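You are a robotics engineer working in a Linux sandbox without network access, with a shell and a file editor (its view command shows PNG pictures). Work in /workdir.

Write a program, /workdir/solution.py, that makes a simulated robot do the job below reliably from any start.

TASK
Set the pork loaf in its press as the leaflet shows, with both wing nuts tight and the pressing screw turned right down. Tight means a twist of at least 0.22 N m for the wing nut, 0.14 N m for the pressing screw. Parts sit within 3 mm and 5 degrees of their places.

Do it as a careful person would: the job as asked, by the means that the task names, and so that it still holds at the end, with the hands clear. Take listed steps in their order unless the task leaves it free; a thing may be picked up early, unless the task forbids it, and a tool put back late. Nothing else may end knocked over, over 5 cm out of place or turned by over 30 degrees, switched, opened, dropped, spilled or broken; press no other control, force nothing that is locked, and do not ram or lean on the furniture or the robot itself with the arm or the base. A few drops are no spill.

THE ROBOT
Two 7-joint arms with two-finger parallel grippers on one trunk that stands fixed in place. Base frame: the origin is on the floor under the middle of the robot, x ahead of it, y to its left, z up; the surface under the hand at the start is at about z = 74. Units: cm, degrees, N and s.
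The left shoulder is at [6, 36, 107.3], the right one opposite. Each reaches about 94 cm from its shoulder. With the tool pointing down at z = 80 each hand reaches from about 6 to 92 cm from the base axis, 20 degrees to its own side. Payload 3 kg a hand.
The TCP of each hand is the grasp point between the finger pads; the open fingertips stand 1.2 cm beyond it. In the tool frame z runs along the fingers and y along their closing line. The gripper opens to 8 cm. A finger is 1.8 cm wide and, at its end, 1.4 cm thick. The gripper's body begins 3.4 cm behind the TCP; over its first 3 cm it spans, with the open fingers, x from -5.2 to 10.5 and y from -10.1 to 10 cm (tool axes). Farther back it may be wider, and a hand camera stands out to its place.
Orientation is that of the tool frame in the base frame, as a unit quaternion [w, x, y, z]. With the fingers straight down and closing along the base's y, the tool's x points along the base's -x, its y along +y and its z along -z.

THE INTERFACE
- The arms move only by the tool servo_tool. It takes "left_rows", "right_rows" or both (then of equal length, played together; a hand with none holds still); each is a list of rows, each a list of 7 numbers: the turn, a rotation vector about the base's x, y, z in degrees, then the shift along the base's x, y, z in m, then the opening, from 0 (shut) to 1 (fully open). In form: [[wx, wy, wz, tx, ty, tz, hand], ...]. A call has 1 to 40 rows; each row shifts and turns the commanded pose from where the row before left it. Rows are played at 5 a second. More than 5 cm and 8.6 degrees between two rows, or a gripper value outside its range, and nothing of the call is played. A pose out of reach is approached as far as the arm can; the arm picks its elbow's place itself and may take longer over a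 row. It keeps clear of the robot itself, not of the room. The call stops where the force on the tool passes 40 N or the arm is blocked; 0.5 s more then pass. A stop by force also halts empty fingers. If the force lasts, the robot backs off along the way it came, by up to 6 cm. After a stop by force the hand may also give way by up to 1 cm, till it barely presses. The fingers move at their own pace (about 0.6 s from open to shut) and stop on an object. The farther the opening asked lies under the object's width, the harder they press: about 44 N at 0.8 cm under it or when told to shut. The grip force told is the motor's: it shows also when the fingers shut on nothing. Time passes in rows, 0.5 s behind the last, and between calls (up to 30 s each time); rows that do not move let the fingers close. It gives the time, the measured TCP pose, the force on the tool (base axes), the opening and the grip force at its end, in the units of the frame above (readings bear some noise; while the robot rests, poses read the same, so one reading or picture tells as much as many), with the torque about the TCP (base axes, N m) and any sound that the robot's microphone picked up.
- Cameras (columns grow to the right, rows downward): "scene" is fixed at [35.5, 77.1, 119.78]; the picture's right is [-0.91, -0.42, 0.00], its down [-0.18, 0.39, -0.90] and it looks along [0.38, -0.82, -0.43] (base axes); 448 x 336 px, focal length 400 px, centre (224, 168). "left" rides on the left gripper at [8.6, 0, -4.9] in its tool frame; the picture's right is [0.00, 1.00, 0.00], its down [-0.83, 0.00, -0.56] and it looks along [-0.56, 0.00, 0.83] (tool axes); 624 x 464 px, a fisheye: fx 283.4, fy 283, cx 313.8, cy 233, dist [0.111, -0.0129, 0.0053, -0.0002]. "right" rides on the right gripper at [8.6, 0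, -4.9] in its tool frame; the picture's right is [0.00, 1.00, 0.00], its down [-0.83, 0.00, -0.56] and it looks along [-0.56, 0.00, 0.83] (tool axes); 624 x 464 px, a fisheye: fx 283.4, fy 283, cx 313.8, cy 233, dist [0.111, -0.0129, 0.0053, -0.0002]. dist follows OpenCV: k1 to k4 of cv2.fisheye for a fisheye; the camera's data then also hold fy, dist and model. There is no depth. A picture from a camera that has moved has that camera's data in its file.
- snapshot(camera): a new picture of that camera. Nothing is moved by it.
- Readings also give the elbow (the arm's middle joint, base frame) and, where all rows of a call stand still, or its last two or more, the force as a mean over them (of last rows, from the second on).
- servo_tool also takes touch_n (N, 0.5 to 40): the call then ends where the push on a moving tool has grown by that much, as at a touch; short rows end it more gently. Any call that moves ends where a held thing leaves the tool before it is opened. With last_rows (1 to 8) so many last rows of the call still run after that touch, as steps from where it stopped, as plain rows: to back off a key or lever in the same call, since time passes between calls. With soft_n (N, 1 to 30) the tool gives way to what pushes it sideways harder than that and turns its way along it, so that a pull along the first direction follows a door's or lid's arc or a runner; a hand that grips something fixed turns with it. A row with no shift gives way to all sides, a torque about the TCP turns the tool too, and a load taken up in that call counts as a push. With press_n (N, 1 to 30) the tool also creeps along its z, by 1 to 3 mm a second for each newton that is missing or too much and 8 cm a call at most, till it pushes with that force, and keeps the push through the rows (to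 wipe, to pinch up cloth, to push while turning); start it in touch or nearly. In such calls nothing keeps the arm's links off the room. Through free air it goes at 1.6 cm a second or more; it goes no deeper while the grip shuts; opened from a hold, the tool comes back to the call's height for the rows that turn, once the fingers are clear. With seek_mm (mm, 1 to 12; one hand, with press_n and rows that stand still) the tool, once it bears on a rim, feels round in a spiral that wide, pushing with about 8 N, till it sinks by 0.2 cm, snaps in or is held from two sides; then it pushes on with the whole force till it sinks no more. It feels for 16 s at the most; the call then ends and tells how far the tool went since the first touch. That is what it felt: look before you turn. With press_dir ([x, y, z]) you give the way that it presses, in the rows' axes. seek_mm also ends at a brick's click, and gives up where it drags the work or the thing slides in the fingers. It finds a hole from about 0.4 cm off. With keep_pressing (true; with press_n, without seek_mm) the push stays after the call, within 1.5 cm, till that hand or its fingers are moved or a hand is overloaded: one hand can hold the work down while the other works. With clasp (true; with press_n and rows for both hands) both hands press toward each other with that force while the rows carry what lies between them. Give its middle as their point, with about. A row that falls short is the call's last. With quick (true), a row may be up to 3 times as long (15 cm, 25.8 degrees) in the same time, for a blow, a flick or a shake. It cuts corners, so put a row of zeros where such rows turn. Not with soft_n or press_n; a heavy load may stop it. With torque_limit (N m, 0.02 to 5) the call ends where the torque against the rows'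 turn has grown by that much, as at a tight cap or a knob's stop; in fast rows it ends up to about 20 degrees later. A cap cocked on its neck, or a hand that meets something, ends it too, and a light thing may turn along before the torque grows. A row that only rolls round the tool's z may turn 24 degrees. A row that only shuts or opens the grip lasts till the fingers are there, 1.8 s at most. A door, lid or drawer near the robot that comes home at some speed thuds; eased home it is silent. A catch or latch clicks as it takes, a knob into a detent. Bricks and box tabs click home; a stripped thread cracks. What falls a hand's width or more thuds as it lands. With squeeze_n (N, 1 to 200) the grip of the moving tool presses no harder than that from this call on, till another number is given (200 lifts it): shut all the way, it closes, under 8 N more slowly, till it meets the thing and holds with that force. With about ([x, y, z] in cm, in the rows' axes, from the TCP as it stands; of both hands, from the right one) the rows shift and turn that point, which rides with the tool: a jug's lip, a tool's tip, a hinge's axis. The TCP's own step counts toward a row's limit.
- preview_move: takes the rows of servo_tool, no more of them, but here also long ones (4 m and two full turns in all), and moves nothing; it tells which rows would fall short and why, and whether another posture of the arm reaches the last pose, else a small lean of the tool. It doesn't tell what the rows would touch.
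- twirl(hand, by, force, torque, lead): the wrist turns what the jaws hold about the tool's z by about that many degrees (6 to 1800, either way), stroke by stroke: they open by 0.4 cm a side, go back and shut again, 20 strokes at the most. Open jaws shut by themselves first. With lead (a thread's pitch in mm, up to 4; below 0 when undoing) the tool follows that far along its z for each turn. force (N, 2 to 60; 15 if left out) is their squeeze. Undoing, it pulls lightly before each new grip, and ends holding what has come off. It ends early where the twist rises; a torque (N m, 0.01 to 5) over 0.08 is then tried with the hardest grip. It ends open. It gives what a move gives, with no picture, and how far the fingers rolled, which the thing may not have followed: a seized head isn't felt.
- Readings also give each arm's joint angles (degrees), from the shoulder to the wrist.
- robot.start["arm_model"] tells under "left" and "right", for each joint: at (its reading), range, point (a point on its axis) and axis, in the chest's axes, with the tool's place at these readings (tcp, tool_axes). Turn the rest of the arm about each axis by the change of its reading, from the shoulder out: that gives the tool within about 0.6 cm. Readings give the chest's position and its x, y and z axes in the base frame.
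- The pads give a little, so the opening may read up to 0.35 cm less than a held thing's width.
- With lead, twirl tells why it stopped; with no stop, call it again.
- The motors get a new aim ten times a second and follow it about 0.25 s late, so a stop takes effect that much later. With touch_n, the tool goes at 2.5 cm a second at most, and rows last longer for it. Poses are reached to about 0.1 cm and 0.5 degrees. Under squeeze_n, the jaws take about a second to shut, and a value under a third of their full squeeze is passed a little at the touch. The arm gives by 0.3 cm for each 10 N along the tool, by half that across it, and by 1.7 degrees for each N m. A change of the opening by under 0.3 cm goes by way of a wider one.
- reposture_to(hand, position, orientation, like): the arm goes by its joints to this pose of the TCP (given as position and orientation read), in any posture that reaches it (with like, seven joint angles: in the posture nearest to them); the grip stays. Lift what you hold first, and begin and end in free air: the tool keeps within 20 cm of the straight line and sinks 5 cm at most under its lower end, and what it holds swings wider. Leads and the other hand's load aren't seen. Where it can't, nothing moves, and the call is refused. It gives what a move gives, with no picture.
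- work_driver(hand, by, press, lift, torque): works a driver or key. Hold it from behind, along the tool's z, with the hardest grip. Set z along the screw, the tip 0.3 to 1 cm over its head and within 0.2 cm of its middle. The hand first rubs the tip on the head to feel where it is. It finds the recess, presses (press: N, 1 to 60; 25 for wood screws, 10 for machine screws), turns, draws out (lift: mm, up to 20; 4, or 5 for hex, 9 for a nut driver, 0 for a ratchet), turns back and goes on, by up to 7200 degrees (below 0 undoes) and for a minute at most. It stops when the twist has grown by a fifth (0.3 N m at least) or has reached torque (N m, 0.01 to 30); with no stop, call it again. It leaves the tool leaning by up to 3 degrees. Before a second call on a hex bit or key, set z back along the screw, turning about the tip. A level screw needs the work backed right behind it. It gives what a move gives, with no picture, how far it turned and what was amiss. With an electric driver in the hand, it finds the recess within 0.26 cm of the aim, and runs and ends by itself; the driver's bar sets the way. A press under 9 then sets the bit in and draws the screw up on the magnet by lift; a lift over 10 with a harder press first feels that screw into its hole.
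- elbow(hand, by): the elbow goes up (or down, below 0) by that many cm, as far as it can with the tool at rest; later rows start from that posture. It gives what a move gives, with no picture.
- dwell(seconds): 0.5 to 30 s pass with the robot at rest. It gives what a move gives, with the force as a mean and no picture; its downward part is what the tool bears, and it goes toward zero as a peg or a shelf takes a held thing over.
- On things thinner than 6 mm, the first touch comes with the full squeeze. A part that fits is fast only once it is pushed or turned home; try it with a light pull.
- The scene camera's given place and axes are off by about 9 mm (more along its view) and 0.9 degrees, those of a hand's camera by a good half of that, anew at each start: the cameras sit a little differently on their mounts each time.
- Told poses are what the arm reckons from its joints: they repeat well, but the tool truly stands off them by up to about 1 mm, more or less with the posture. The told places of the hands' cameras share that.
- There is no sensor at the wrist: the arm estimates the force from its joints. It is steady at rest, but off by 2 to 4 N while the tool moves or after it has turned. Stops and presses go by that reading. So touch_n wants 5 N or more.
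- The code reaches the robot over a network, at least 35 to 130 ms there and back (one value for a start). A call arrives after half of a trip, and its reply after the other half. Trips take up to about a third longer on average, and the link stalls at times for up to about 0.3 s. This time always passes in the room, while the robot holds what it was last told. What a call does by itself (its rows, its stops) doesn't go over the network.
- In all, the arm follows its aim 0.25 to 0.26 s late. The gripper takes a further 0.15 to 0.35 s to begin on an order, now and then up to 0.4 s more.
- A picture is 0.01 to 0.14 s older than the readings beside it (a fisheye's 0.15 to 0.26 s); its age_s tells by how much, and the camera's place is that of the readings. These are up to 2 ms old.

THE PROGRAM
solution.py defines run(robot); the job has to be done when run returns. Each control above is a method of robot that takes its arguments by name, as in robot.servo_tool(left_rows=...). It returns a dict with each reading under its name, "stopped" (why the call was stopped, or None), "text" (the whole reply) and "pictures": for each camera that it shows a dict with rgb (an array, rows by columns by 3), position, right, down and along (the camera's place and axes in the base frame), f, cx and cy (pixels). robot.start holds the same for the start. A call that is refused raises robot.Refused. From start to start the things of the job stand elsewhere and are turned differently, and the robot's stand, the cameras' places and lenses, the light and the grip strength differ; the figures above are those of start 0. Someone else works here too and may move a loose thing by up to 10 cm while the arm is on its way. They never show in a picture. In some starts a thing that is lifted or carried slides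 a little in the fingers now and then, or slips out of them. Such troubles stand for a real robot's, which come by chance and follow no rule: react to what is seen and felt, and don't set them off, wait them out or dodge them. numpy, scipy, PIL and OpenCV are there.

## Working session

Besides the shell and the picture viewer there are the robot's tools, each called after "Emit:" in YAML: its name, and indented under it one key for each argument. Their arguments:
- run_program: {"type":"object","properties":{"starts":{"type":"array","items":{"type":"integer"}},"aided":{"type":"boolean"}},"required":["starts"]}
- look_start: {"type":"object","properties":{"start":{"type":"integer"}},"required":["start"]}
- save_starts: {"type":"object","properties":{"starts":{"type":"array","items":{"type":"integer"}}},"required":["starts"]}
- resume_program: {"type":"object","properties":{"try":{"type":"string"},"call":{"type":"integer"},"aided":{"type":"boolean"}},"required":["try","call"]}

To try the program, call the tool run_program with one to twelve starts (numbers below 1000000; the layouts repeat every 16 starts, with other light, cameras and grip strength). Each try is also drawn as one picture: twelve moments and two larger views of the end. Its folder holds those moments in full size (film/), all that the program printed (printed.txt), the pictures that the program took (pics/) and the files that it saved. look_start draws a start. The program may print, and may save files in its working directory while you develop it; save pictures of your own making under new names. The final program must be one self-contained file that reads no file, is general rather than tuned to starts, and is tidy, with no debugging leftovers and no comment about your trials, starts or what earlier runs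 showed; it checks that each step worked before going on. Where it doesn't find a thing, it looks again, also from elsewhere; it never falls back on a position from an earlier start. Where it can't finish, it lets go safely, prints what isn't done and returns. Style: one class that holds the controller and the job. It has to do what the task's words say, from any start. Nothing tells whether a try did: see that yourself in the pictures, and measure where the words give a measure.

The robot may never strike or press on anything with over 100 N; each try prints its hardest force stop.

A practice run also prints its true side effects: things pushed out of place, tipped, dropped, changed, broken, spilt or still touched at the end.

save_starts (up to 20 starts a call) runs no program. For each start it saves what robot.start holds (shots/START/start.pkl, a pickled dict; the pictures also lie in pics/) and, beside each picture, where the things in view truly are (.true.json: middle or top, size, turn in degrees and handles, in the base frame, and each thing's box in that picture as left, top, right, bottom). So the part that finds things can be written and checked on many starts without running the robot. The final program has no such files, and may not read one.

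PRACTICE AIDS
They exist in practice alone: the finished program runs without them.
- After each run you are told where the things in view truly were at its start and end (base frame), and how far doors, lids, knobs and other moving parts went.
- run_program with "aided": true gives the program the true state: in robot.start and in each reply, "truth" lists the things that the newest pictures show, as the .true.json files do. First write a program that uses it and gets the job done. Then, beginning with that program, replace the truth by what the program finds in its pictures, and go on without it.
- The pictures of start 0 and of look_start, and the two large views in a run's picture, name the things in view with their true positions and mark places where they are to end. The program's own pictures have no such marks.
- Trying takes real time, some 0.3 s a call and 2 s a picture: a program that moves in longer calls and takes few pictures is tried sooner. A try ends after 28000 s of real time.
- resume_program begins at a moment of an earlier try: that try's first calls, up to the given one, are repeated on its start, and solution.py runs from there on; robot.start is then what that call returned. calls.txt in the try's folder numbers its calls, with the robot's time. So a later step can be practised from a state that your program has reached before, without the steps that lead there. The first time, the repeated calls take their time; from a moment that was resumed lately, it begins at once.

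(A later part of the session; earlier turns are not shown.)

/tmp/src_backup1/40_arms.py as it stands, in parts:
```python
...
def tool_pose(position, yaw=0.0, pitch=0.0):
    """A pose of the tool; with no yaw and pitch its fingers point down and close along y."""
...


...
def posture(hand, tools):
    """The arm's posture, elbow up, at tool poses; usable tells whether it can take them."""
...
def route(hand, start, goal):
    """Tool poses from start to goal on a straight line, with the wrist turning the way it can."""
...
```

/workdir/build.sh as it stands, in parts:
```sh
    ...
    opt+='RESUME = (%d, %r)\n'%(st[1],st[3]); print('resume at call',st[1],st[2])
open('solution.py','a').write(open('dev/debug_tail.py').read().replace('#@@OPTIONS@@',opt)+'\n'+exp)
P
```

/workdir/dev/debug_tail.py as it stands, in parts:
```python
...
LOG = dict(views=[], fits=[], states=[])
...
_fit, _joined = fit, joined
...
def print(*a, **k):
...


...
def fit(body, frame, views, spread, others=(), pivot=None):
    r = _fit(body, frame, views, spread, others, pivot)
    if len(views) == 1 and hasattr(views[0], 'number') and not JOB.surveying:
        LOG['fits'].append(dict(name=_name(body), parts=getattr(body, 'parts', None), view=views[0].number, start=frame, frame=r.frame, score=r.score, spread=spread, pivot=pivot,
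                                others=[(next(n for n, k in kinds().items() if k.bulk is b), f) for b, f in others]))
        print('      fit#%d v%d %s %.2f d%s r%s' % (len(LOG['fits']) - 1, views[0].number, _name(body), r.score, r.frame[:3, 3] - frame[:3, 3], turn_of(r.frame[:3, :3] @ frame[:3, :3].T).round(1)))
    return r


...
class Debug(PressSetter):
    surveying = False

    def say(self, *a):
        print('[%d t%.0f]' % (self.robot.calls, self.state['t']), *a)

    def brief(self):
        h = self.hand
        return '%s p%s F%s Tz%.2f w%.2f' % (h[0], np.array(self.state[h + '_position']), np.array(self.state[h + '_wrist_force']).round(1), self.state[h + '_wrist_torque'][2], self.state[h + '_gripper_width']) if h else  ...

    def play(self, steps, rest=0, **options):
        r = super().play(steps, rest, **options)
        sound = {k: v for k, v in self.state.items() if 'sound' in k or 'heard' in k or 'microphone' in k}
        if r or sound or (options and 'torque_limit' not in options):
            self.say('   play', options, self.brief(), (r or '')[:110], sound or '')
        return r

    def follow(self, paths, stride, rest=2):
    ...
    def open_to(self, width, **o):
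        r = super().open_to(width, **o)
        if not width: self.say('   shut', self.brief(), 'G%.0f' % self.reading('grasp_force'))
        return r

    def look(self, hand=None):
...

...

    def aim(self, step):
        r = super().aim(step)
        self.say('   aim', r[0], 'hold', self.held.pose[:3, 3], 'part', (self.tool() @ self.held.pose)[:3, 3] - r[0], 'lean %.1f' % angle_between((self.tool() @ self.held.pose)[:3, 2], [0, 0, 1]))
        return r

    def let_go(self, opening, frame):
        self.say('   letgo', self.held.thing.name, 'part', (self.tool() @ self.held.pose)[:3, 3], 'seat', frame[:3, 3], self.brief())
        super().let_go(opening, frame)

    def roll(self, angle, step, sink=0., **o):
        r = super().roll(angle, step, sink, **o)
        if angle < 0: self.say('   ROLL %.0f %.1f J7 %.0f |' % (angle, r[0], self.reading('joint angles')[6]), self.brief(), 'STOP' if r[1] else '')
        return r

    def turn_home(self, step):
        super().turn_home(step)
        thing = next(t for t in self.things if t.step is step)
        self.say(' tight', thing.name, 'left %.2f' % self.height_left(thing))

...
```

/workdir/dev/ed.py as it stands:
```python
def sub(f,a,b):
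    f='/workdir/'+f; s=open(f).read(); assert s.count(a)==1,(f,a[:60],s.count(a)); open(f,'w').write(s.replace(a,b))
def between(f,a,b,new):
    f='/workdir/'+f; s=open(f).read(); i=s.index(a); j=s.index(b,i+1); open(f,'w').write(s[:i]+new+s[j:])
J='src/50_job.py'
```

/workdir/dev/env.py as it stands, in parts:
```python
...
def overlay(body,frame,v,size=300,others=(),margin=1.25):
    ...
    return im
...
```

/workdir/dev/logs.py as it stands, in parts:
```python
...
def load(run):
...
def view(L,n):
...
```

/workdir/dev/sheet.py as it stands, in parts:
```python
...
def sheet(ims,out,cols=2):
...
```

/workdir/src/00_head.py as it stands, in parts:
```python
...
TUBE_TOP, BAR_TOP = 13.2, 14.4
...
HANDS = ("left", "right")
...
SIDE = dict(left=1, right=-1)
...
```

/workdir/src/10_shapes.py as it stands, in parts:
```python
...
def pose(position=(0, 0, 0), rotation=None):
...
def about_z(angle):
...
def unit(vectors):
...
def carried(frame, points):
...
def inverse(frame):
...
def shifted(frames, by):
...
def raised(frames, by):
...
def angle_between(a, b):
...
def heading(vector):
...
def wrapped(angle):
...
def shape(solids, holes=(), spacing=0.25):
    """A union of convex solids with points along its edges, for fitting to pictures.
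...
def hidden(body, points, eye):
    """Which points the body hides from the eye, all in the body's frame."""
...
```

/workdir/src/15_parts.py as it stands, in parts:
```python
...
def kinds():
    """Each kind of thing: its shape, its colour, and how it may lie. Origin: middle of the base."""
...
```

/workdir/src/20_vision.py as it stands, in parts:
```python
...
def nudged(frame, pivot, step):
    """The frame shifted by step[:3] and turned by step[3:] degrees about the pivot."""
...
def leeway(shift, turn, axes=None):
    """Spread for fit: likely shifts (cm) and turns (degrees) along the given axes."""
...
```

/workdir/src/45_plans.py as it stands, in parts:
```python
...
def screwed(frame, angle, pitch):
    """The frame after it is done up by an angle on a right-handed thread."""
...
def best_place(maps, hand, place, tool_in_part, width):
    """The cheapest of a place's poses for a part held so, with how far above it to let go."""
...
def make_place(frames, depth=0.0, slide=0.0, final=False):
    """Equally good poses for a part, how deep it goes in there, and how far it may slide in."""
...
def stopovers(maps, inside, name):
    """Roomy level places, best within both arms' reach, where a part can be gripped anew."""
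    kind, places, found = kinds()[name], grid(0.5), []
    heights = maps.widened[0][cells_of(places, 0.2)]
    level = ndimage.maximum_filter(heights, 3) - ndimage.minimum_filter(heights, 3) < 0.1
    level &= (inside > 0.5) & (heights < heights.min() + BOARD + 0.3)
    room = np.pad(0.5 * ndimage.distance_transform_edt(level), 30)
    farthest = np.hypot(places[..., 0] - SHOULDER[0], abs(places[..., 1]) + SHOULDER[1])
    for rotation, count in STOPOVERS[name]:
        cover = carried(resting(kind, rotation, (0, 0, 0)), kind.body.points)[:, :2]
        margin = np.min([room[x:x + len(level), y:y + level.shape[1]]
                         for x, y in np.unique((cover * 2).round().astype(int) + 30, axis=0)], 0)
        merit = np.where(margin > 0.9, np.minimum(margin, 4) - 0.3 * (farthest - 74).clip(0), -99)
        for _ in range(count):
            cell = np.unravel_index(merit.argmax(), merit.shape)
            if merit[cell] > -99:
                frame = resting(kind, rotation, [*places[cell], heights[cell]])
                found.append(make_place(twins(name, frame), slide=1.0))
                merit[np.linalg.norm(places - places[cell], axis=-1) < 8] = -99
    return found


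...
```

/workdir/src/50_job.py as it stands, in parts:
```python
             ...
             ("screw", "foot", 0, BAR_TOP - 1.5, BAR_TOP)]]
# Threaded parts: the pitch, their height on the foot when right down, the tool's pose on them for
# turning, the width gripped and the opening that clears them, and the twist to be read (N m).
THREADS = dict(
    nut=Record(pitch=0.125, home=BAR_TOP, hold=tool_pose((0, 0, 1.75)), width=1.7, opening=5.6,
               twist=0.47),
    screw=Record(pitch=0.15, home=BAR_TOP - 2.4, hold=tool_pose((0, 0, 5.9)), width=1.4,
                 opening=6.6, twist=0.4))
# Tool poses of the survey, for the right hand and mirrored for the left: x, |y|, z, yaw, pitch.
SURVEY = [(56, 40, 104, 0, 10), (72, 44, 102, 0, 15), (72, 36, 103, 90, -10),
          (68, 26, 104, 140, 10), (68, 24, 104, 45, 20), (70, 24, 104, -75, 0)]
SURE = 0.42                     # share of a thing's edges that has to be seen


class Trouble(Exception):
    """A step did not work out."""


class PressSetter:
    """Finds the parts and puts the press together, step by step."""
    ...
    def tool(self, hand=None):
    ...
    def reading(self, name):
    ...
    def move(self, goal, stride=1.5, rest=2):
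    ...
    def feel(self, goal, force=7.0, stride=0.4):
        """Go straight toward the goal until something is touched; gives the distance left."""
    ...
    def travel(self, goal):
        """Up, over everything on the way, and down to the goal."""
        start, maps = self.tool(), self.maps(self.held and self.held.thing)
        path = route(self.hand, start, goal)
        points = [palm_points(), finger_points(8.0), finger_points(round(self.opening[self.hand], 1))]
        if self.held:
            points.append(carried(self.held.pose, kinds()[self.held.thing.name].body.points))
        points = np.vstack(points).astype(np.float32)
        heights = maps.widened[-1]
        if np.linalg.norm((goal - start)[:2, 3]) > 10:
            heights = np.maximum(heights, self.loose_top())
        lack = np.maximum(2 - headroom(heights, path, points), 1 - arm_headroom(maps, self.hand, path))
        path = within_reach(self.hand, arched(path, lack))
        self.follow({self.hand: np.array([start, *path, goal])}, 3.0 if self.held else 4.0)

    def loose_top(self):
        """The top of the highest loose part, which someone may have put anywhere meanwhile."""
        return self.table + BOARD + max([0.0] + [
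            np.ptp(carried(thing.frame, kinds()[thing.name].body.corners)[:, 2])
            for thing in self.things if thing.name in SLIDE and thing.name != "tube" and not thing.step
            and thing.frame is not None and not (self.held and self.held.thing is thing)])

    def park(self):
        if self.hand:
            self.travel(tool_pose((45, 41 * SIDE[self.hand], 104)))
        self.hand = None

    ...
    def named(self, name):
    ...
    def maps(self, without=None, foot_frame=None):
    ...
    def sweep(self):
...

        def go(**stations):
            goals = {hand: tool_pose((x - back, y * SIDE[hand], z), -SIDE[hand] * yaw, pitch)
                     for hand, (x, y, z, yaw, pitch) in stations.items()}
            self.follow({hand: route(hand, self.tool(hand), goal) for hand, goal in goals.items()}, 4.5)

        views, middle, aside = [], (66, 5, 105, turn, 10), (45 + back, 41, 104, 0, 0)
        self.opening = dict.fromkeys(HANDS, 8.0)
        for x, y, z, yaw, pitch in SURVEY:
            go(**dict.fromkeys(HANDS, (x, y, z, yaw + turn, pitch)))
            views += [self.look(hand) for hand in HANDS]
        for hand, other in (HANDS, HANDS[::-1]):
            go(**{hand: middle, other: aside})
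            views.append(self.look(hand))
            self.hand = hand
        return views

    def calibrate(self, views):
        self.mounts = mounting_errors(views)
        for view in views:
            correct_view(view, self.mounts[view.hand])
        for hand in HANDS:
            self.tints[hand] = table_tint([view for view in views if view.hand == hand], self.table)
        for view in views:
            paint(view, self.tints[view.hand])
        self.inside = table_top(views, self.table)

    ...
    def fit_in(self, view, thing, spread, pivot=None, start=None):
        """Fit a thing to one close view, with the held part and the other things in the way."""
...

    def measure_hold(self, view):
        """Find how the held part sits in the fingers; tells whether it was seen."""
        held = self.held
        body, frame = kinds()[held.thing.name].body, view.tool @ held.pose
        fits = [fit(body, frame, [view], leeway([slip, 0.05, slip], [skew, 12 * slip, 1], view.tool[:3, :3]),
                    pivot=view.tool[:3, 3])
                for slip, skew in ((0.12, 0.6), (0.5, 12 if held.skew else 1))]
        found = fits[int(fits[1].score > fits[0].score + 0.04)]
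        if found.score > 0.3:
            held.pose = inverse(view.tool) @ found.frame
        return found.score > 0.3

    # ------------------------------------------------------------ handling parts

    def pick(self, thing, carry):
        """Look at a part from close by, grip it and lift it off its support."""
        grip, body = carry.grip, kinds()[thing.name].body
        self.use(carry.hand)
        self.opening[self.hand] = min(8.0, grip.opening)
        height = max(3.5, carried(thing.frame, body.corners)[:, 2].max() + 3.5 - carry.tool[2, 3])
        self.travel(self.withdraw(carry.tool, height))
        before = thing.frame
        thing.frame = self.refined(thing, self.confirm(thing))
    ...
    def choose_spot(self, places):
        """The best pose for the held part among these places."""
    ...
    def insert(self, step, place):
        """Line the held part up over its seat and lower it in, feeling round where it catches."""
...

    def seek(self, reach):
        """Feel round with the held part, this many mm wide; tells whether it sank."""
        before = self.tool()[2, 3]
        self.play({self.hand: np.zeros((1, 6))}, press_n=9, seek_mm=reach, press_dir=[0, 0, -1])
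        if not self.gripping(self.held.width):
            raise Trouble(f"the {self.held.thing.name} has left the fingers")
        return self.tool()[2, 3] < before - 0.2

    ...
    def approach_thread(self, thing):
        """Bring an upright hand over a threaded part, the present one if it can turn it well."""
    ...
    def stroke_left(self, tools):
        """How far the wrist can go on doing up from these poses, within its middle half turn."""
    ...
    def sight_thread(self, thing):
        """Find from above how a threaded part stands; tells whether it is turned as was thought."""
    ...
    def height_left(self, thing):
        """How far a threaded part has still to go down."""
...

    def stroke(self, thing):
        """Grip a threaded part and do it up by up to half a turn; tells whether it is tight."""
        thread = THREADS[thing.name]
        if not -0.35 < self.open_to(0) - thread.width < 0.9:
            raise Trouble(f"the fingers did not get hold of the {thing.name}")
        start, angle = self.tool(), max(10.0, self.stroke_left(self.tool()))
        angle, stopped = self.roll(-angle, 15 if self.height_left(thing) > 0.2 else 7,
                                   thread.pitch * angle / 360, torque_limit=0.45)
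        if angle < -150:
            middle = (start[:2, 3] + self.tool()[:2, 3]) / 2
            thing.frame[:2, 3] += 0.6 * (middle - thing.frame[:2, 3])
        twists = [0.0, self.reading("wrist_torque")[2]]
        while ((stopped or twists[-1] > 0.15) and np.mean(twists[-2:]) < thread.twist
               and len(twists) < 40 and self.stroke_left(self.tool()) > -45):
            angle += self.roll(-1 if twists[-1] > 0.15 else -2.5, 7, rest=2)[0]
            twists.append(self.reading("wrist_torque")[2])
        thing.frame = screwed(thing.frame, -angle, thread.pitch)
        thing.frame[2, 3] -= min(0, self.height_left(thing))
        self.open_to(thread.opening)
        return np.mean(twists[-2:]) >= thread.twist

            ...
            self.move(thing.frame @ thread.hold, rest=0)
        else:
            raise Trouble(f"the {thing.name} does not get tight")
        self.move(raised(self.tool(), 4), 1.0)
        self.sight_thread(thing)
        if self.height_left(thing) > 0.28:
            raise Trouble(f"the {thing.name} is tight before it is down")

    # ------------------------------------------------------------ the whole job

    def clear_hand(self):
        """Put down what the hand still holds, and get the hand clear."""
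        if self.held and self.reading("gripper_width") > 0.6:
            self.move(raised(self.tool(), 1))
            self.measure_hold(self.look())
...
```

View /workdir/v/a.png

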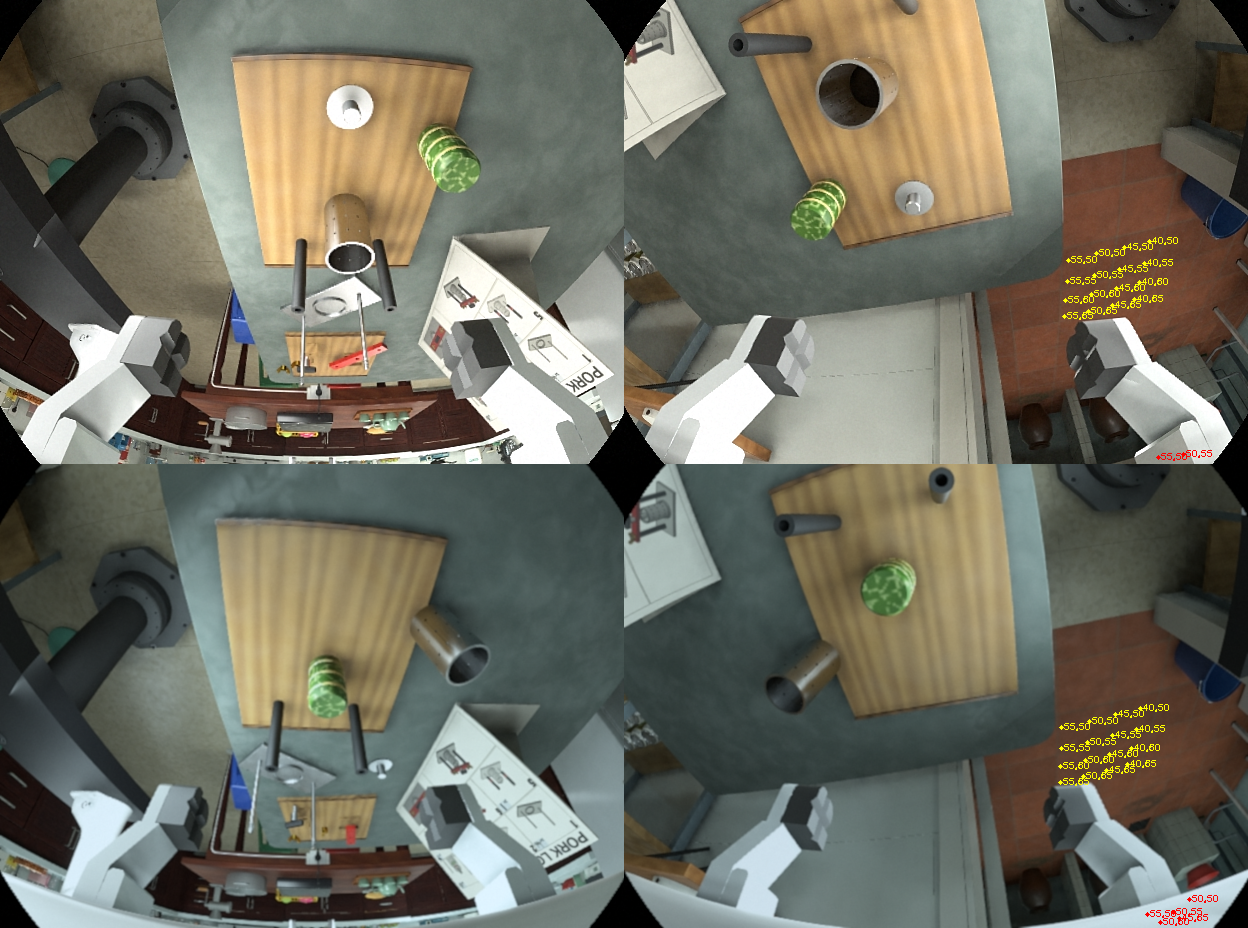

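```bash
cd /workdir && python3 - <<'E'
import sys; sys.path.insert(0,'dev')
from ed import *
between(J,'# Threaded parts: the pitch','# Tool poses of the survey','''# Threaded parts: the pitch, their height on the foot when right down, the tool's pose on them for
# turning, the width gripped, the opening that clears them, the turn per row when nearly down, the
# turn of a stroke once they are down, and the twist to be reached (N m).
THREADS = dict(
    nut=Record(pitch=0.125, home=BAR_TOP, hold=tool_pose((0, 0, 1.75)), width=1.7, opening=5.6,
               pace=6.0, nudge=6.0, twist=0.36),
    screw=Record(pitch=0.15, home=BAR_TOP - 2.4, hold=tool_pose((0, 0, 5.9)), width=1.4,
                 opening=6.6, pace=2.5, nudge=2.5, twist=0.3))
''')
sub(J,'''SURE = 0.42 ''','''PARKED = (36, 56, 104, -34, 0)
SURE = 0.42 ''')
sub(J,'''class Trouble(Exception):''','''def station(hand, x, y, z, yaw, pitch):
    return tool_pose((x, y * SIDE[hand], z), -yaw * SIDE[hand], pitch)


class Trouble(Exception):''')
sub(J,'''        self.follow({self.hand: np.array([start, *path, goal])}, 3.0 if self.held else 4.0)
''','''        self.follow({self.hand: np.array([start, *path, goal])}, 3.0 if self.held else 4.0)
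        self.lift_elbow(self.hand)

    def lift_elbow(self, hand):
        """Bring the elbow back up; the shoulder winds itself round a little on every trip."""
        for _ in range(3):
            if abs(self.state[hand + "_joint angles"][2]) > 24:
                self.state = self.robot.elbow(hand=hand, by=10)
''')
sub(J,"self.travel(tool_pose((45, 41 * SIDE[self.hand], 104)))","self.travel(station(self.hand, *PARKED))")
between(J,'''        def go(**stations):''','''    def calibrate''','''        def go(**stations):
            self.follow({hand: route(hand, self.tool(hand), station(hand, *place))
                         for hand, place in stations.items()}, 4.5)
            for hand in HANDS:
                self.lift_elbow(hand)

        views = []
        self.opening = dict.fromkeys(HANDS, 8.0)
        for x, y, z, yaw, pitch in SURVEY:
            go(**dict.fromkeys(HANDS, (x - back, y, z, yaw + turn, pitch)))
            views += [self.look(hand) for hand in HANDS]
        for hand, other in (HANDS, HANDS[::-1]):
            go(**{hand: (66 - back, 5, 105, turn, 10), other: PARKED})
            views.append(self.look(hand))
            self.hand = hand
        return views

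''')
between(J,'''    def measure_hold(self, view):''','''    # ------------------------------------------------------------ handling parts''','''    def measure_hold(self, view):
        """Find how the held part sits in the fingers, where it may slide; tells if it was seen."""
        held, axes = self.held, view.tool[:3, :3]
        body, frame = kinds()[held.thing.name].body, view.tool @ held.pose
        down = unit(axes[:, 1] * axes[2, 1] - [0, 0, 1])

        def fitted(slip, skew, drop=0.0, aside=0.0, tilt=0.0):
            step = np.r_[drop * down + aside * np.cross(axes[:, 1], down), tilt * axes[:, 1]]
            return fit(body, nudged(frame, view.tool[:3, 3], step), [view],
                       leeway([slip, 0.05, slip], [skew, 12 * slip, 1], axes), pivot=view.tool[:3, 3])

        found, skew = fitted(0.12, 0.6), 12 if held.skew else 1
        fits = [fitted(0.5, skew, drop) for drop in (0, 0.8, 1.6)]
        if max(other.score for other in [found, *fits]) < HELD_WELL:
            fits += [fitted(0.5, skew, *start) for start in itertools.product(
                (-0.8, 0, 0.8, 1.6, 2.4), (-0.9, 0, 0.9), (-14, 0, 14))]
        found = max([found, *fits], key=lambda other: other.score + 0.04 * (other is found))
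        if found.score > SURE:
            held.pose = inverse(view.tool) @ found.frame
        return found.score > SURE

''')
sub(J,'''that has to be seen
''','''that has to be seen
HELD_WELL = 0.56                # the same for a held part whose pose leaves no doubt
''')
between(J,'''    def stroke(self, thing):''','''    # ------------------------------------------------------------ the whole job''','''    def stroke(self, thing, angle, pace, limit):
        """Grip a threaded part, do it up by an angle and let go.

        Gives the twist that it took at the end, and whether the stroke was cut short. The wrist's
        reading has an offset that wanders, so the twist is its drop as the fingers open.
        """
        thread = THREADS[thing.name]
        if not -0.35 < self.open_to(0) - thread.width < 0.9:
            raise Trouble(f"the fingers did not get hold of the {thing.name}")
        start = self.tool()
        turn, stopped = self.roll(-angle, pace, thread.pitch * angle / 360, rest=2, torque_limit=limit)
        if turn < -150:
            middle = (start[:2, 3] + self.tool()[:2, 3]) / 2
            thing.frame[:2, 3] += 0.6 * (middle - thing.frame[:2, 3])
        thing.frame = screwed(thing.frame, -turn, thread.pitch)
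        thing.frame[2, 3] -= min(0, self.height_left(thing))
        loaded = self.reading("wrist_torque")[2]
        self.open_to(thread.opening)
        return loaded - self.reading("wrist_torque")[2], bool(stopped)

    def tighten(self, thing):
        """Do a part up, in shorter and slower strokes as it comes down, till it takes its twist."""
        thread, twists, resists, turned = THREADS[thing.name], [0.0, 0.0], False, 0
        while min(twists[-2:]) < thread.twist:
            if self.stroke_left(self.tool()) < (-35 if resists else 10):
                thing.frame = thing.frame @ pose(rotation=about_z(180))
                self.roll(180, 23)
                self.move(thing.frame @ thread.hold, rest=0)
                turned += 180
            if turned > 3600 or len(twists) > 120:
                raise Trouble(f"the {thing.name} does not get tight")
            room = self.stroke_left(self.tool())
            if resists:
                twist, stopped = self.stroke(thing, thread.nudge, thread.pace, 0.9)
            elif self.height_left(thing) < 0.25:
                twist, stopped = self.stroke(thing, min(room, 48), thread.pace, 0.35)
            else:
                twist, stopped = self.stroke(thing, room, 15, 0.6)
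            twists.append(0.9 if stopped and resists else twist)
            resists = stopped or twist > 0.17

    def turn_home(self, step):
        """Turn a threaded part down until it is tight, and look whether it is right down."""
        thing = next(thing for thing in self.things if thing.step is step)
        self.approach_thread(thing)
        if not self.sight_thread(thing):
            self.approach_thread(thing)
        if self.feel(thing.frame @ THREADS[thing.name].hold) > 0.3:
            raise Trouble(f"the hand met something on its way down to the {thing.name}")
        self.tighten(thing)
        self.move(raised(self.tool(), 4), 1.0)
        self.sight_thread(thing)
        if self.height_left(thing) > 0.28:
            raise Trouble(f"the {thing.name} is tight before it is down")

''')
P='src/45_plans.py'
sub(P,'''        margin = np.min([room[x:x + len(level), y:y + level.shape[1]]
                         for x, y in np.unique((cover * 2).round().astype(int) + 30, axis=0)], 0)''','''        cells = np.vstack([cover * share for share in (0, 1, 2)]).round().astype(int) + 30
        margin = np.min([room[x:x + len(level), y:y + level.shape[1]]
                         for x, y in np.unique(cells, axis=0)], 0)''')
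D='dev/debug_tail.py'
between(D,'''    def roll(self, angle, step, sink=0., **o):''','''    def turn_home''','''    def stroke(self, thing, angle, pace, limit):
        z = self.height_left(thing)
        r = super().stroke(thing, angle, pace, limit)
        self.say('   STROKE %.0f/%.0f twist %.2f %s left %.2f J7 %.0f |' % (angle, (z - self.height_left(thing)) / THREADS[thing.name].pitch * 360, r[0], 'STOP' if r[1] else '', self.height_left(thing), self.reading('joint angles')[6]), self.brief(), 'held w%.2f' % self.last_width)
        return r

    def lift_elbow(self, hand):
        j = self.state[hand + '_joint angles']
        super().lift_elbow(hand)
        if abs(j[2]) > 24: self.say('   elbow', hand, j[:3], self.state[hand + '_joint angles'][:3])

''')
sub(D,'''        r = super().open_to(width, **o)
        if not width: self.say''','''        self.last_width = self.reading('gripper_width')
        r = super().open_to(width, **o)
        if not width and self.stage not in (9, 11, 13): self.say''')
sub(D,"if r or sound or (options and 'torque_limit' not in options):","if (r and 'torque grew' not in r) or sound or (options and 'torque_limit' not in options):")
E
grep -v "^      fit" runs/018_start22/log.txt | cut -c1-220 | awk '/stage 1 /,/stage 9/' | grep -E "stage|trouble|survey|pick " ; grep -B8 -A3 "foot is not seen" runs/018_start19/log.txt | cut -c1-200;  grep -B8 -A1 "things near" runs/018_start22/log.txt | cut -c1-200
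```

```text
[0 t0] == stage 1 slide_foot
[22 t27] survey v0 37s table 73.92 boa[ 71.1 -21.   74.5] boa[71.1 37.2 74.5] foo[80.   8.9 81.9] bar[ 60.8 -39.8  74.5] loa[76.  39.8 78.6] tub[77.2 26.6 80.7] tub[65.1 26.6 80.7] nut[ 55.  -29.1  75.1] nut[ 62.6 -15.2 
trouble: not found: leaflet
[47 t91] survey v14 7s table 73.92 boa[ 71.1 -21.   74.5] boa[71.1 37.1 74.5] lea[99.4 10.4 87.2] foo[80.   8.9 81.9] bar[ 60.8 -39.8  74.5] loa[76.1 39.8 78.6] tub[77.2 26.5 80.7] tub[65.1 26.6 80.7] nut[ 55.  -29.1  75
trouble: things near the foot are not where they were
[85 t166] survey v30 6s table 73.92 boa[ 71.1 -21.   74.5] boa[71.1 37.2 74.5] lea[99.3 10.3 87.2] foo[67.4  9.9 81.9] bar[ 60.8 -39.8  74.5]T2 loa[76.  39.8 78.6] tub[77.1 26.6 80.7] tub[65.1 26.7 80.7] nut[ 55.  -29.1 
[85 t166] == stage 2 install mould
[85 t166]  pick mould right cost 0.5 lean 12 grip [0.  0.  7.3] 5.76 skew 0 final True
[100 t196] == stage 3 install loaf
[100 t196]  pick loaf left cost 1.5 lean 0 grip [0. 0. 7.] 4.84 skew 0 final True
[117 t229] == stage 4 install plunger
[117 t229]  pick plunger left cost 1.1 lean 0 grip [0.   0.   2.75] 1.8 skew 0 final True
[132 t254] == stage 5 install tube
[132 t254]  pick tube left cost 0.3 lean 0 grip [ 0.  0. 11.] 1.78 skew 0 final True
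[149 t290] == stage 6 install tube
[149 t290]  pick tube left cost 0.3 lean 0 grip [ 0.  0. 11.] 1.78 skew 0 final True
[166 t324] == stage 7 install bar
[166 t324]  pick bar right cost 5.8 lean 2 grip [-6.   0.   1.4] 2.8 skew 0 final True
[183 t354] == stage 8 install nut
[183 t354]  pick nut right cost 0.0 lean 0 grip [0.   0.   1.85] 4.15 skew 0 final True
[200 t385] == stage 9 turn_home nut
      fit#48 v34 bar 0.91 d[ 0.04 -0.02  0.01] r[ 0.4 -0.5  0. ]
      fit#49 v34 nut 0.63 d[-0.   -0.    0.01] r[-0.1  0.5  0.3]
[108 t223]    play {'touch_n': 7.0} r p[ 55.36 -33.92  76.04] F[ 1.  -0.1  0.9] Tz0.01 w4.28  
[109 t224]    shut r p[ 55.34 -33.93  76.03] F[ 0.8 -0.7  0. ] Tz-0.04 w2.75 G39
[110 t226]  picked r p[ 55.32 -33.95  80.03] F[ 1.2  0.2 -2.2] Tz-0.22 w2.75
      fit#50 v35 bar 0.82 d[ 0.01 -0.14  0.02] r[0.4 0.  0.1]
      fit#51 v35 bar 0.82 d[ 0.01 -0.14  0.02] r[ 0.4 -0.   0.1]
      fit#52 v35 foot 0.00 d[0. 0. 0.] r[0. 0. 0.]
trouble: the foot is not seen where it was
      fit#53 v36 bar 0.80 d[-0.02 -0.01  0.03] r[-0.  -0.   0.1]
      fit#54 v36 bar 0.80 d[-0.01 -0.01  0.04] r[-0.  -0.1  0.1]
      fit#55 v37 bar 0.82 d[ 0.02  0.01 -0.05] r[-0.1  0.1 -0.1]
trouble: not found: leaflet
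[47 t91] survey v14 7s table 73.92 boa[ 71.1 -21.   74.5] boa[71.1 37.1 74.5] lea[99.4 10.4 87.2] foo[80.   8.9 81.9] bar[ 60.8 -39.8  74.5] loa[76.1 39.8 78.6] tub[77.2 26.5 80.7] tub[65.1 26.6 80.7]
      fit#0 v28 foot 0.77 d[-0.09  0.09 -0.04] r[ 0.1 -0.1 -0.1]
[52 t114]    play {'touch_n': 10.0} l p[79.91  9.02 77.86] F[-0.7  1.1  2.7] Tz0.13 w8.00  
[54 t119]    play {'touch_n': 7.0} l p[79.95  8.95 76.43] F[ 0.2 -1.1  0.3] Tz-0.08 w8.00 stopped in row 13 (left hand): the force on the tool changed by as much as was asked; the commanded pose now l
[56 t122]    shut l p[79.91  8.97 76.59] F[-0.2 -2.5 -0.2] Tz-0.04 w7.08 G28
      fit#1 v29 foot 0.45 d[ 0.13  0.9  -0.02] r[-0.  -0.1 -7.1]
      fit#2 v29 screw 0.73 d[ 0.   -0.05 -0.05] r[-0.6 -0.3  0.2]
trouble: things near the foot are not where they were
[85 t166] survey v30 6s table 73.92 boa[ 71.1 -21.   74.5] boa[71.1 37.2 74.5] lea[99.3 10.3 87.2] foo[67.4  9.9 81.9] bar[ 60.8 -39.8  74.5]T2 loa[76.  39.8 78.6] tub[77.1 26.6 80.7] tub[65.1 26.7 80
```

```bash
cd /workdir/dev && OMP_NUM_THREADS=1 python3 logs.py 018_start19 v35 v36 v53 v54; grep -v "^      fit" ../runs/018_start19/log.txt | awk '/stage 7/,/stage 8/' | cut -c1-200; cat ../src/10_shapes.py | sed -n 60,180p
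```

```text
[103 t213] == stage 7 install bar
[103 t213]  pick bar right cost 1.1 lean 8 grip [0.  0.  1.4] 2.8 skew 0 final True
[108 t223]    play {'touch_n': 7.0} r p[ 55.36 -33.92  76.04] F[ 1.  -0.1  0.9] Tz0.01 w4.28  
[109 t224]    shut r p[ 55.34 -33.93  76.03] F[ 0.8 -0.7  0. ] Tz-0.04 w2.75 G39
[110 t226]  picked r p[ 55.32 -33.95  80.03] F[ 1.2  0.2 -2.2] Tz-0.22 w2.75
trouble: the foot is not seen where it was
[118 t239]    play {'touch_n': 7.0} r p[55.02 18.67 75.54] F[-0.3 -1.4  1.5] Tz0.07 w2.75  
[118 t239]    letgo bar part [55.03 18.51 73.98] seat [55.   18.5  73.97] r p[55.02 18.67 75.54] F[-0.3 -1.4  1.5] Tz0.07 w2.75
[143 t274] survey v38 3s table 73.97 boa[ 70.4 -34.   74.6] boa[71.5 28.7 74.6] lea[98.1 -4.8 87.2] foo[63.6 -1.3 82. ] bar[55.  18.6 74.7]T2 nut[ 69.6 -34.2  75.9] nut[ 68.  -47.7  75.9] scr[ 54.8 -1
[143 t274]  pick bar right cost 0.0 lean 2 grip [0.  0.  1.4] 2.8 skew 0 final True
[147 t283]    play {'touch_n': 7.0} r p[55.06 18.5  75.41] F[-0.3 -0.5  2.2] Tz-0.03 w4.28  
[148 t285]    shut r p[55.09 18.48 75.35] F[-0.6  0.2  0.4] Tz-0.10 w2.75 G39
[149 t287]  picked r p[55.02 18.47 79.36] F[ 0.4  0.3 -1.7] Tz-0.18 w2.75
[151 t290]    aim [63.62 -1.32 87.17] hold [-0.04 -0.01  1.37] part [0.08 0.11 5.91] lean 0.2
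[153 t292]    aim [63.62 -1.3  87.17] hold [-0.04  0.02  1.35] part [-0.04 -0.02  3.68] lean 0.4
[155 t296]    play {'touch_n': 8.0} r p[63.63 -1.32 89.44] F[ 0.1 -0.2 -1.7] Tz0.08 w2.75  
[156 t298]    play {'touch_n': 10.0} r p[63.66 -1.29 88.56] F[-0.8 -0.2  0.1] Tz-0.33 w2.75 stopped in row 5 (right hand): the force on the tool changed by as much as was asked; the commanded pose now
[156 t298]    letgo bar part [63.64 -1.26 87.21] seat [63.62 -1.3  87.17] r p[63.66 -1.29 88.56] F[-0.8 -0.2  0.1] Tz-0.33 w2.75
[159 t301] == stage 8 install nut


def swing(a, b):
    """The least rotation that takes direction a to direction b."""
    axis = np.cross(a, b)
    if np.linalg.norm(axis) < 1e-9:
        axis = np.cross(a, [0.6, 0.8, 0.1])
    return spin(unit(axis) * angle_between(a, b))


def heading(vector):
    return np.degrees(np.arctan2(vector[..., 1], vector[..., 0]))


def wrapped(angle):
    return (angle + 180) % 360 - 180


def ramp(value, low, high):
    return np.clip((value - low) / (high - low), 0, 1)


# ---------------------------------------------------------------- shapes

def box(x, y, z):
    """Corners of a box; a single number is a half width."""
    spans = [(-s, s) if np.isscalar(s) else s for s in (x, y, z)]
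    return np.array(list(itertools.product(*spans)), float)


def circle(radius, z, x=0.0, y=0.0, count=32):
    angles = (np.arange(count) + 0.5) * 2 * np.pi / count
    return np.column_stack([x + radius * np.cos(angles), y + radius * np.sin(angles),
                            np.full(count, z)])


def turned(profile, x=0.0, y=0.0, count=32):
    """Corners of a body of revolution with a profile of (radius, height) pairs."""
    return np.vstack([circle(radius, z, x, y, count) for radius, z in profile])


def rounded(x, y, z, radius):
    ball = unit([d for d in itertools.product((-1, 0, 1), repeat=3) if any(d)])
    core = box(x - radius, y - radius, (z[0] + radius, z[1] - radius))
    return (core[:, None] + radius * ball).reshape(-1, 3)


def hull_edges(corners):
    """Face planes of a convex solid, and its edges as (start, end, normal, normal)."""
    hull = ConvexHull(corners)
    edges = []
    for face, neighbours in enumerate(hull.neighbors):
        for corner, other in enumerate(neighbours):
            normals = hull.equations[[face, other], :3]
            if face < other and normals[0] @ normals[1] < 0.9999:
                ends = corners[np.delete(hull.simplices[face], corner)]
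                edges.append(np.vstack([ends, normals]))
    return np.unique(hull.equations.round(6), axis=0), edges


def shape(solids, holes=(), spacing=0.25):
    """A union of convex solids with points along its edges, for fitting to pictures.

    holes are the rims of round holes: (radius, x, y, z, +1 or -1 for the side they face).
    """
    planes, edges = [], []
    for corners in solids:
        faces, lines = hull_edges(corners)
        planes.append(faces)
        edges += lines
    for radius, x, y, z, side in holes:
        rim = circle(radius, z, x, y, max(16, int(radius * 16)))
        edges += [np.array([a, b, [0, 0, side], [0, 0, side]])
                  for a, b in zip(rim, np.roll(rim, 1, 0))]
    samples, lengths = [], []
    for a, b, first, second in edges:
        length = np.linalg.norm(b - a)
        count = max(1, round(length / spacing))
        for step in (np.arange(count) + 0.5) / count:
            samples.append([a + step * (b - a), (b - a) / length, first, second])
            lengths.append(length / count)
    points, tangents, first, second = np.array(samples).transpose(1, 0, 2)
    agreement = (first * second).sum(1)
    corners = np.vstack(solids)
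    middle = (corners.min(0) + corners.max(0)) / 2
    return Record(solids=solids, planes=planes, points=points, tangents=tangents, first=first, second=second,
                  sharp=(agreement < 0.5) | (agreement > 0.9999), lengths=np.array(lengths),
                  corners=corners, middle=middle,
                  radius=np.linalg.norm(corners - middle, axis=1).max())


def joined(parts):
    """One shape out of several, each given with its pose."""
    def gathered(field, move):
        return np.concatenate([move(frame, getattr(body, field)) for body, frame in parts])

    return Record(
        planes=[faces @ inverse(frame) for body, frame in parts for faces in body.planes],
        points=gathered("points", carried), middle=parts[0][0].middle,
        **{field: gathered(field, lambda frame, vectors: vectors @ frame[:3, :3].T)
           for field in ("tangents", "first", "second")},
        **{field: gathered(field, lambda _, values: values) for field in ("sharp", "lengths")})


def hidden(body, points, eye):
    """Which points the body hides from the eye, all in the body's frame."""
    covered = np.zeros(len(points), bool)
    sights = eye - points
    for planes in body.planes:
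        height = points @ planes[:, :3].T + planes[:, 3] + 0.02
        slope = sights @ planes[:, :3].T
        crossing = -height / np.where(np.abs(slope) < 1e-9, 1e-9, slope)
        enter = np.where(slope < 0, crossing, 0).max(1)
        leave = np.where(slope >= 0, crossing, 1).min(1)
        covered |= enter < leave
    return covered


def gap_to(body, points):
    """About how far the points are outside the body, in its frame."""
    return np.min([(points @ planes[:, :3].T + planes[:, 3]).max(-1) for planes in body.planes], 0)
```

View /workdir/v/a.png

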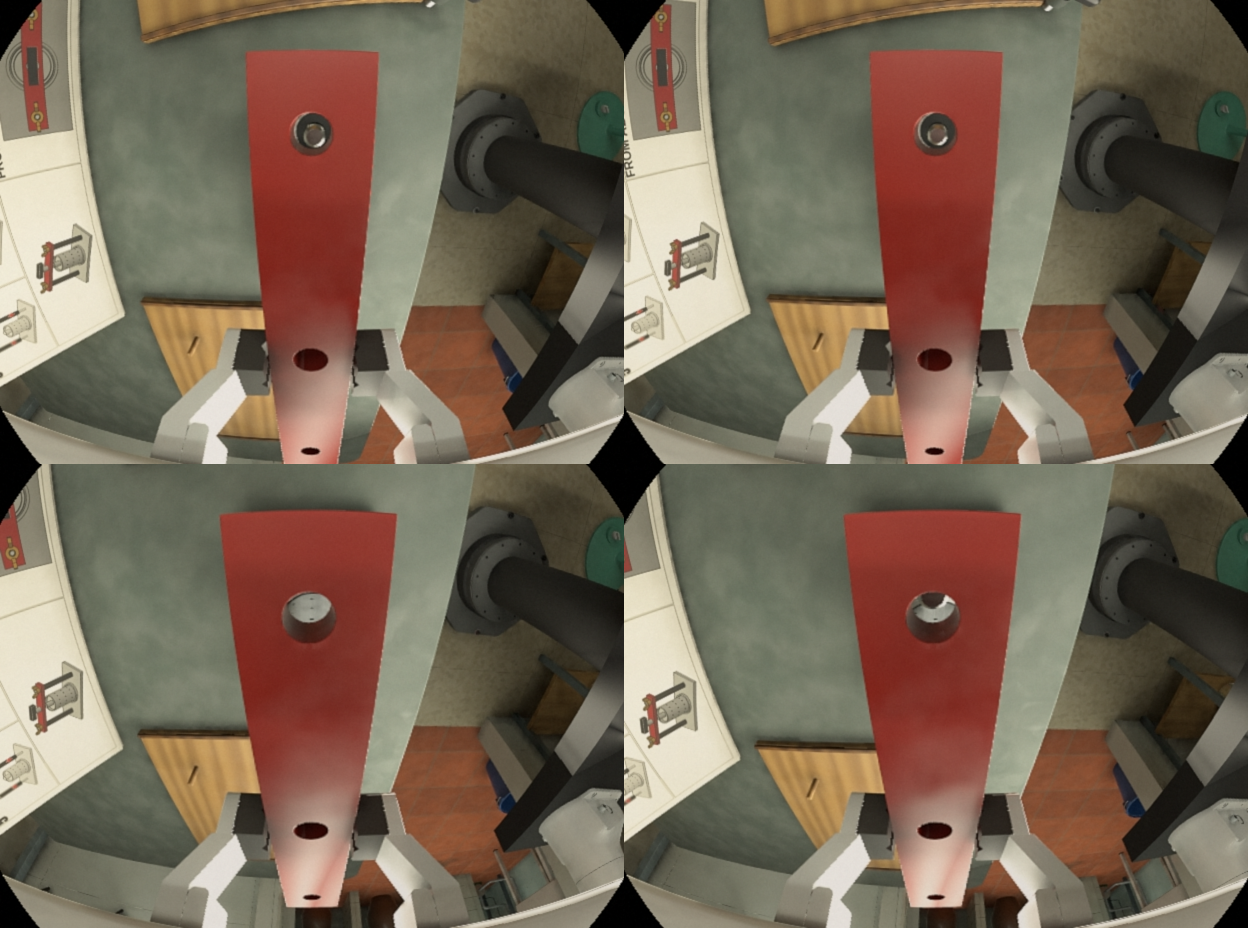

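```bash
cd /workdir && python3 - <<'E'
import sys; sys.path.insert(0,'dev')
from ed import *
between(J,'''    def aim(self, step):''','''    def seek(self, reach):''','''    def aim(self, step, before=None):
        """Look at the held part and its host; gives the seat's pose, as before if it is hidden."""
        view, host, mouth = self.look(), self.named(step.host)[0], step.seat + [0, 0, step.depth]
        if not self.measure_hold(view):
            raise Trouble(f"the {step.name} is not seen well in the fingers")
        found = self.fit_in(view, host, leeway([0.2, 0.2, 0.06], [0.3, 0.3, 0.6]),
                            carried(host.frame, mouth))
        if before and found.count < 0.45 * before.count:
            return before
        if found.score < 0.3:
            raise Trouble(f"the {host.name} is not seen where it was")
        turn = wrapped(heading(found.frame[:3, 0]) - heading(host.frame[:3, 0]))
        return Record(point=carried(found.frame, mouth) - [0, 0, step.depth], turn=about_z(turn),
                      count=found.count)

    def insert(self, step, place):
        """Line the held part up over its seat and lower it in, feeling round where it catches."""
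        name, depth = self.held.thing.name, place.depth
        spot = self.choose_spot([place])
        lookout = raised(spot.frame @ inverse(self.held.pose), depth + 3)
        if name == "bar":               # lined up, the bar hides the whole press from the camera
            inward = np.sign(lookout[:3, 1] @ -posture(self.hand, lookout).outward) or 1
            lookout = shifted(lookout, 4.5 * inward * lookout[:3, 1])
        self.travel(lookout)
        aim = self.aim(step)

        def seated():
            return pose(aim.point, aim.turn @ spot.frame[:3, :3])

        def tool_at(height):
            return raised(seated(), height) @ inverse(self.held.pose)

        def height():
            return (self.tool() @ self.held.pose)[2, 3] - aim.point[2]

        for attempt in range(4):
            self.move(tool_at(depth + 0.9), 1.0)
            aim = self.aim(step, aim)
            fine = best_place(self.maps(self.held.thing), self.hand,
                              make_place(seated()[None], 0, place.slide), inverse(self.held.pose),
                              self.held.width)
            rise = fine.rise if fine.cost < np.inf else spot.rise
            self.move(tool_at(depth + 0.35), 0.3, rest=0)
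            for _ in range(4):
                goal = rise or -0.7
                entry = max(goal, depth - 1.8)
                if height() > entry + 0.1:
                    self.feel(raised(self.tool(), entry - height()), 8.0, 0.2)
                if goal + 0.1 < height() < entry + 0.2 and entry > goal:
                    self.feel(raised(self.tool(), goal - height()), 10.0, 0.5)
                if height() < rise + 0.3:
                    if height() < rise - 0.1 and rise:
                        self.move(raised(self.tool(), rise - height()), 0.3)
                    return Record(frame=seated(), opening=spot.opening)
                if not self.seek(3 + attempt):
                    break
            self.move(raised(self.tool(), depth + 0.9 - height()), 0.6, rest=0)
            aim = self.aim(step, aim)
        raise Trouble(f"the {name} does not go in")

''')
D='dev/debug_tail.py'
between(D,'''    def aim(self, step):''','''    def let_go''','''    def aim(self, step, before=None):
        r = super().aim(step, before)
        self.say('   aim', r.point, 'n', r.count, 'KEPT' if r is before else '', 'hold', self.held.pose[:3, 3], 'part', (self.tool() @ self.held.pose)[:3, 3] - r.point, 'lean %.1f' % angle_between((self.tool() @ self.held.pose)[:3, 2], [0, 0, 1]))
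        return r

''')
sub(D,'''    if len(views) == 1 and hasattr(views[0], 'number') and not JOB.surveying:''','''    if len(views) == 1 and hasattr(views[0], 'number') and not JOB.surveying and not JOB.holding:''')
sub(D,'''    surveying = False

''','''    surveying = holding = False

    def measure_hold(self, view):
        global fit
        before, scores, logged = self.held.pose, [], fit
        def quiet(*a, **k):
            r = _fit(*a, **k); scores.append(r.score); return r
        fit = quiet
        try:
            r = super().measure_hold(view)
        finally:
            fit = logged
        LOG['fits'].append(dict(name=self.held.thing.name, view=view.number, frame=view.tool @ self.held.pose, score=max(scores), others=[]))
        step = self.held.pose[:3, 3] - before[:3, 3]
        print('      %s#%d v%d hold %s first %.2f best %.2f of %d d%s' % ('SLID' if np.linalg.norm(step) > 0.4 else 'fit', len(LOG['fits']) - 1, view.number, self.held.thing.name, scores[0], max(scores), len(scores), step))
        return r

''')
E
cat > /tmp/t_mh.py <<'E'
import sys; sys.path.insert(0,'/workdir/dev')
from logs import *
exec(compile(open('/workdir/src/50_job.py').read(),'job','exec'))
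ims=[]
for run in ('018_start20','018_start16','018_start22'):
  L=load(run); seen=set()
  for k,f in enumerate(L['fits']):
    d=L['views'][f['view']]
    if f.get('pivot') is not None and np.allclose(f['pivot'],d['tool'][:3,3]) and f['view'] not in seen:
        seen.add(f['view']); v=view(L,f['view']); job=PressSetter(Record(start={})); h0=inverse(v.tool)@f['start']
        if run=='018_start20' and f['name']=='mould' and f['view']<45: h0=inverse(view(L,31).tool)@L['fits'][9]['start']
        job.held=Record(thing=Record(name=f['name']),pose=h0,skew=0); t=time.time(); ok=job.measure_hold(v)
        sc=fit(kinds()[f['name']].body,v.tool@job.held.pose,[v],leeway([.02]*3,[.1]*3)).score
        print(run,f['view'],f['name'],ok,'%.2f -> %.2f'%(f['score'],sc),job.held.pose[:3,3]-h0[:3,3],'%.1fs'%(time.time()-t))
        if run=='018_start20' and f['view'] in(31,32,33,34,38,42): ims.append(overlay(kinds()[f['name']].body,v.tool@job.held.pose,v,440))
sheet(ims,'/workdir/v/a.png',3)
E
cd dev; OMP_NUM_THREADS=1 python3 /tmp/t_mh.py
```

```text
018_start20 31 mould True 0.33 -> 0.86 [0.01 0.02 1.67] 0.3s
018_start20 32 mould True 0.35 -> 0.87 [0.11 0.03 1.71] 0.1s
018_start20 33 mould True 0.34 -> 0.85 [0.35 0.04 1.66] 0.1s
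018_start20 34 mould True 0.45 -> 0.82 [1.04 0.13 1.61] 0.1s
018_start20 35 mould True 0.45 -> 0.61 [1.45 0.03 1.62] 0.1s
018_start20 36 mould True 0.43 -> 0.82 [1.49 0.04 1.58] 0.1s
018_start20 37 mould True 0.47 -> 0.79 [1.34 0.06 1.61] 0.1s
018_start20 38 mould True 0.48 -> 0.83 [1.49 0.11 1.58] 0.1s
018_start20 39 mould True 0.48 -> 0.79 [ 1.46 -0.02  1.62] 0.1s
018_start20 40 mould True 0.40 -> 0.85 [1.41 0.   1.64] 0.1s
018_start20 41 mould True 0.52 -> 0.83 [1.41 0.02 1.64] 0.1s
018_start20 42 mould True 0.42 -> 0.77 [ 1.55 -0.    1.65] 0.1s
018_start20 43 mould True 0.43 -> 0.87 [1.61 0.04 1.97] 0.1s
018_start20 44 mould True 0.57 -> 0.81 [2.23 0.04 1.85] 1.0s
018_start20 45 mould True 0.64 -> 0.91 [0.47 0.   1.86] 0.1s
018_start20 46 mould True 0.63 -> 0.81 [ 0.52 -0.09  1.8 ] 0.1s
018_start20 47 mould True 0.61 -> 0.79 [0.6  0.02 2.19] 0.1s
018_start20 63 mould True 0.84 -> 0.84 [ 0.05 -0.   -0.1 ] 0.1s
018_start20 64 mould True 0.87 -> 0.87 [ 0.03  0.01 -0.01] 0.1s
018_start20 67 loaf True 0.80 -> 0.80 [ 0.02  0.04 -0.1 ] 0.1s
018_start20 68 loaf True 0.81 -> 0.80 [ 0.03 -0.01 -0.02] 0.1s
018_start20 71 plunger True 0.81 -> 0.81 [-0.04  0.03 -0.11] 0.1s
018_start20 72 plunger True 0.82 -> 0.82 [-0.01 -0.04  0.  ] 0.1s
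018_start20 75 tube True 0.80 -> 0.80 [ 0.02 -0.02 -0.12] 0.1s
018_start20 76 tube True 0.77 -> 0.77 [-0.02  0.01  0.01] 0.1s
018_start20 79 tube True 0.84 -> 0.83 [ 0.1   0.07 -0.13] 0.1s
018_start20 80 tube True 0.79 -> 0.80 [-0.01  0.03  0.02] 0.1s
018_start16 17 mould True 0.79 -> 0.79 [ 0.04  0.06 -0.15] 0.1s
018_start16 18 mould True 0.76 -> 0.77 [-0.   -0.03  0.  ] 0.1s
018_start16 21 loaf True 0.79 -> 0.80 [ 0.04 -0.02 -0.18] 0.1s
018_start16 22 loaf True 0.80 -> 0.80 [-0.01  0.04  0.04] 0.1s
018_start16 25 plunger True 0.71 -> 0.72 [0.04 0.04 0.03] 0.1s
018_start16 26 plunger True 0.75 -> 0.75 [0.03 0.03 0.03] 0.1s
018_start16 29 tube True 0.84 -> 0.84 [ 0.04 -0.03 -0.16] 0.1s
018_start16 30 tube True 0.81 -> 0.81 [-0.01  0.    0.02] 0.1s
018_start16 33 tube True 0.83 -> 0.82 [ 0.18 -0.01 -0.12] 0.1s
018_start16 34 tube True 0.84 -> 0.84 [ 0.01  0.   -0.02] 0.1s
018_start16 37 bar True 0.82 -> 0.82 [-0.06 -0.05 -0.06] 0.1s
018_start16 38 bar True 0.78 -> 0.79 [ 0.02 -0.02  0.  ] 0.1s
018_start16 41 nut True 0.68 -> 0.67 [-0.02  0.02 -0.1 ] 0.1s
018_start16 42 nut True 0.68 -> 0.67 [-0.   -0.01 -0.01] 0.1s
018_start16 47 nut True 0.64 -> 0.64 [ 0.01  0.02 -0.08] 0.1s
018_start16 48 nut True 0.66 -> 0.66 [ 0.05 -0.01 -0.03] 0.1s
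018_start16 53 screw True 0.67 -> 0.66 [-0.02  0.1   0.02] 0.1s
018_start16 55 screw True 0.62 -> 0.62 [-0.2   0.07 -0.02] 0.1s
018_start16 57 screw True 0.58 -> 0.58 [0.02 0.04 0.12] 0.1s
018_start16 58 screw True 0.58 -> 0.59 [-0.09  0.    0.05] 0.1s
018_start22 45 mould True 0.81 -> 0.81 [ 0.01 -0.04  0.05] 0.1s
018_start22 46 mould True 0.81 -> 0.81 [ 0.02 -0.05 -0.  ] 0.1s
018_start22 49 loaf True 0.72 -> 0.73 [-0.06  0.04 -0.23] 0.1s
018_start22 50 loaf True 0.72 -> 0.72 [ 0.05 -0.02  0.09] 0.1s
018_start22 53 plunger True 0.63 -> 0.62 [ 0.04  0.08 -0.19] 0.1s
018_start22 54 plunger True 0.66 -> 0.66 [ 0.02 -0.06  0.  ] 0.1s
018_start22 57 tube True 0.85 -> 0.85 [ 0.07 -0.01 -0.17] 0.1s
018_start22 58 tube True 0.84 -> 0.85 [ 0.04  0.01 -0.01] 0.1s
018_start22 61 tube True 0.69 -> 0.70 [ 0.1   0.01 -0.18] 0.1s
018_start22 62 tube True 0.68 -> 0.69 [-0.01  0.04  0.01] 0.1s
018_start22 65 bar True 0.90 -> 0.90 [0.05 0.06 0.01] 0.1s
018_start22 66 bar True 0.90 -> 0.90 [ 0.02 -0.05  0.02] 0.1s
018_start22 69 nut True 0.65 -> 0.65 [-0.01  0.01 -0.05] 0.1s
018_start22 70 nut True 0.64 -> 0.62 [0.01 0.   0.  ] 0.1s
```

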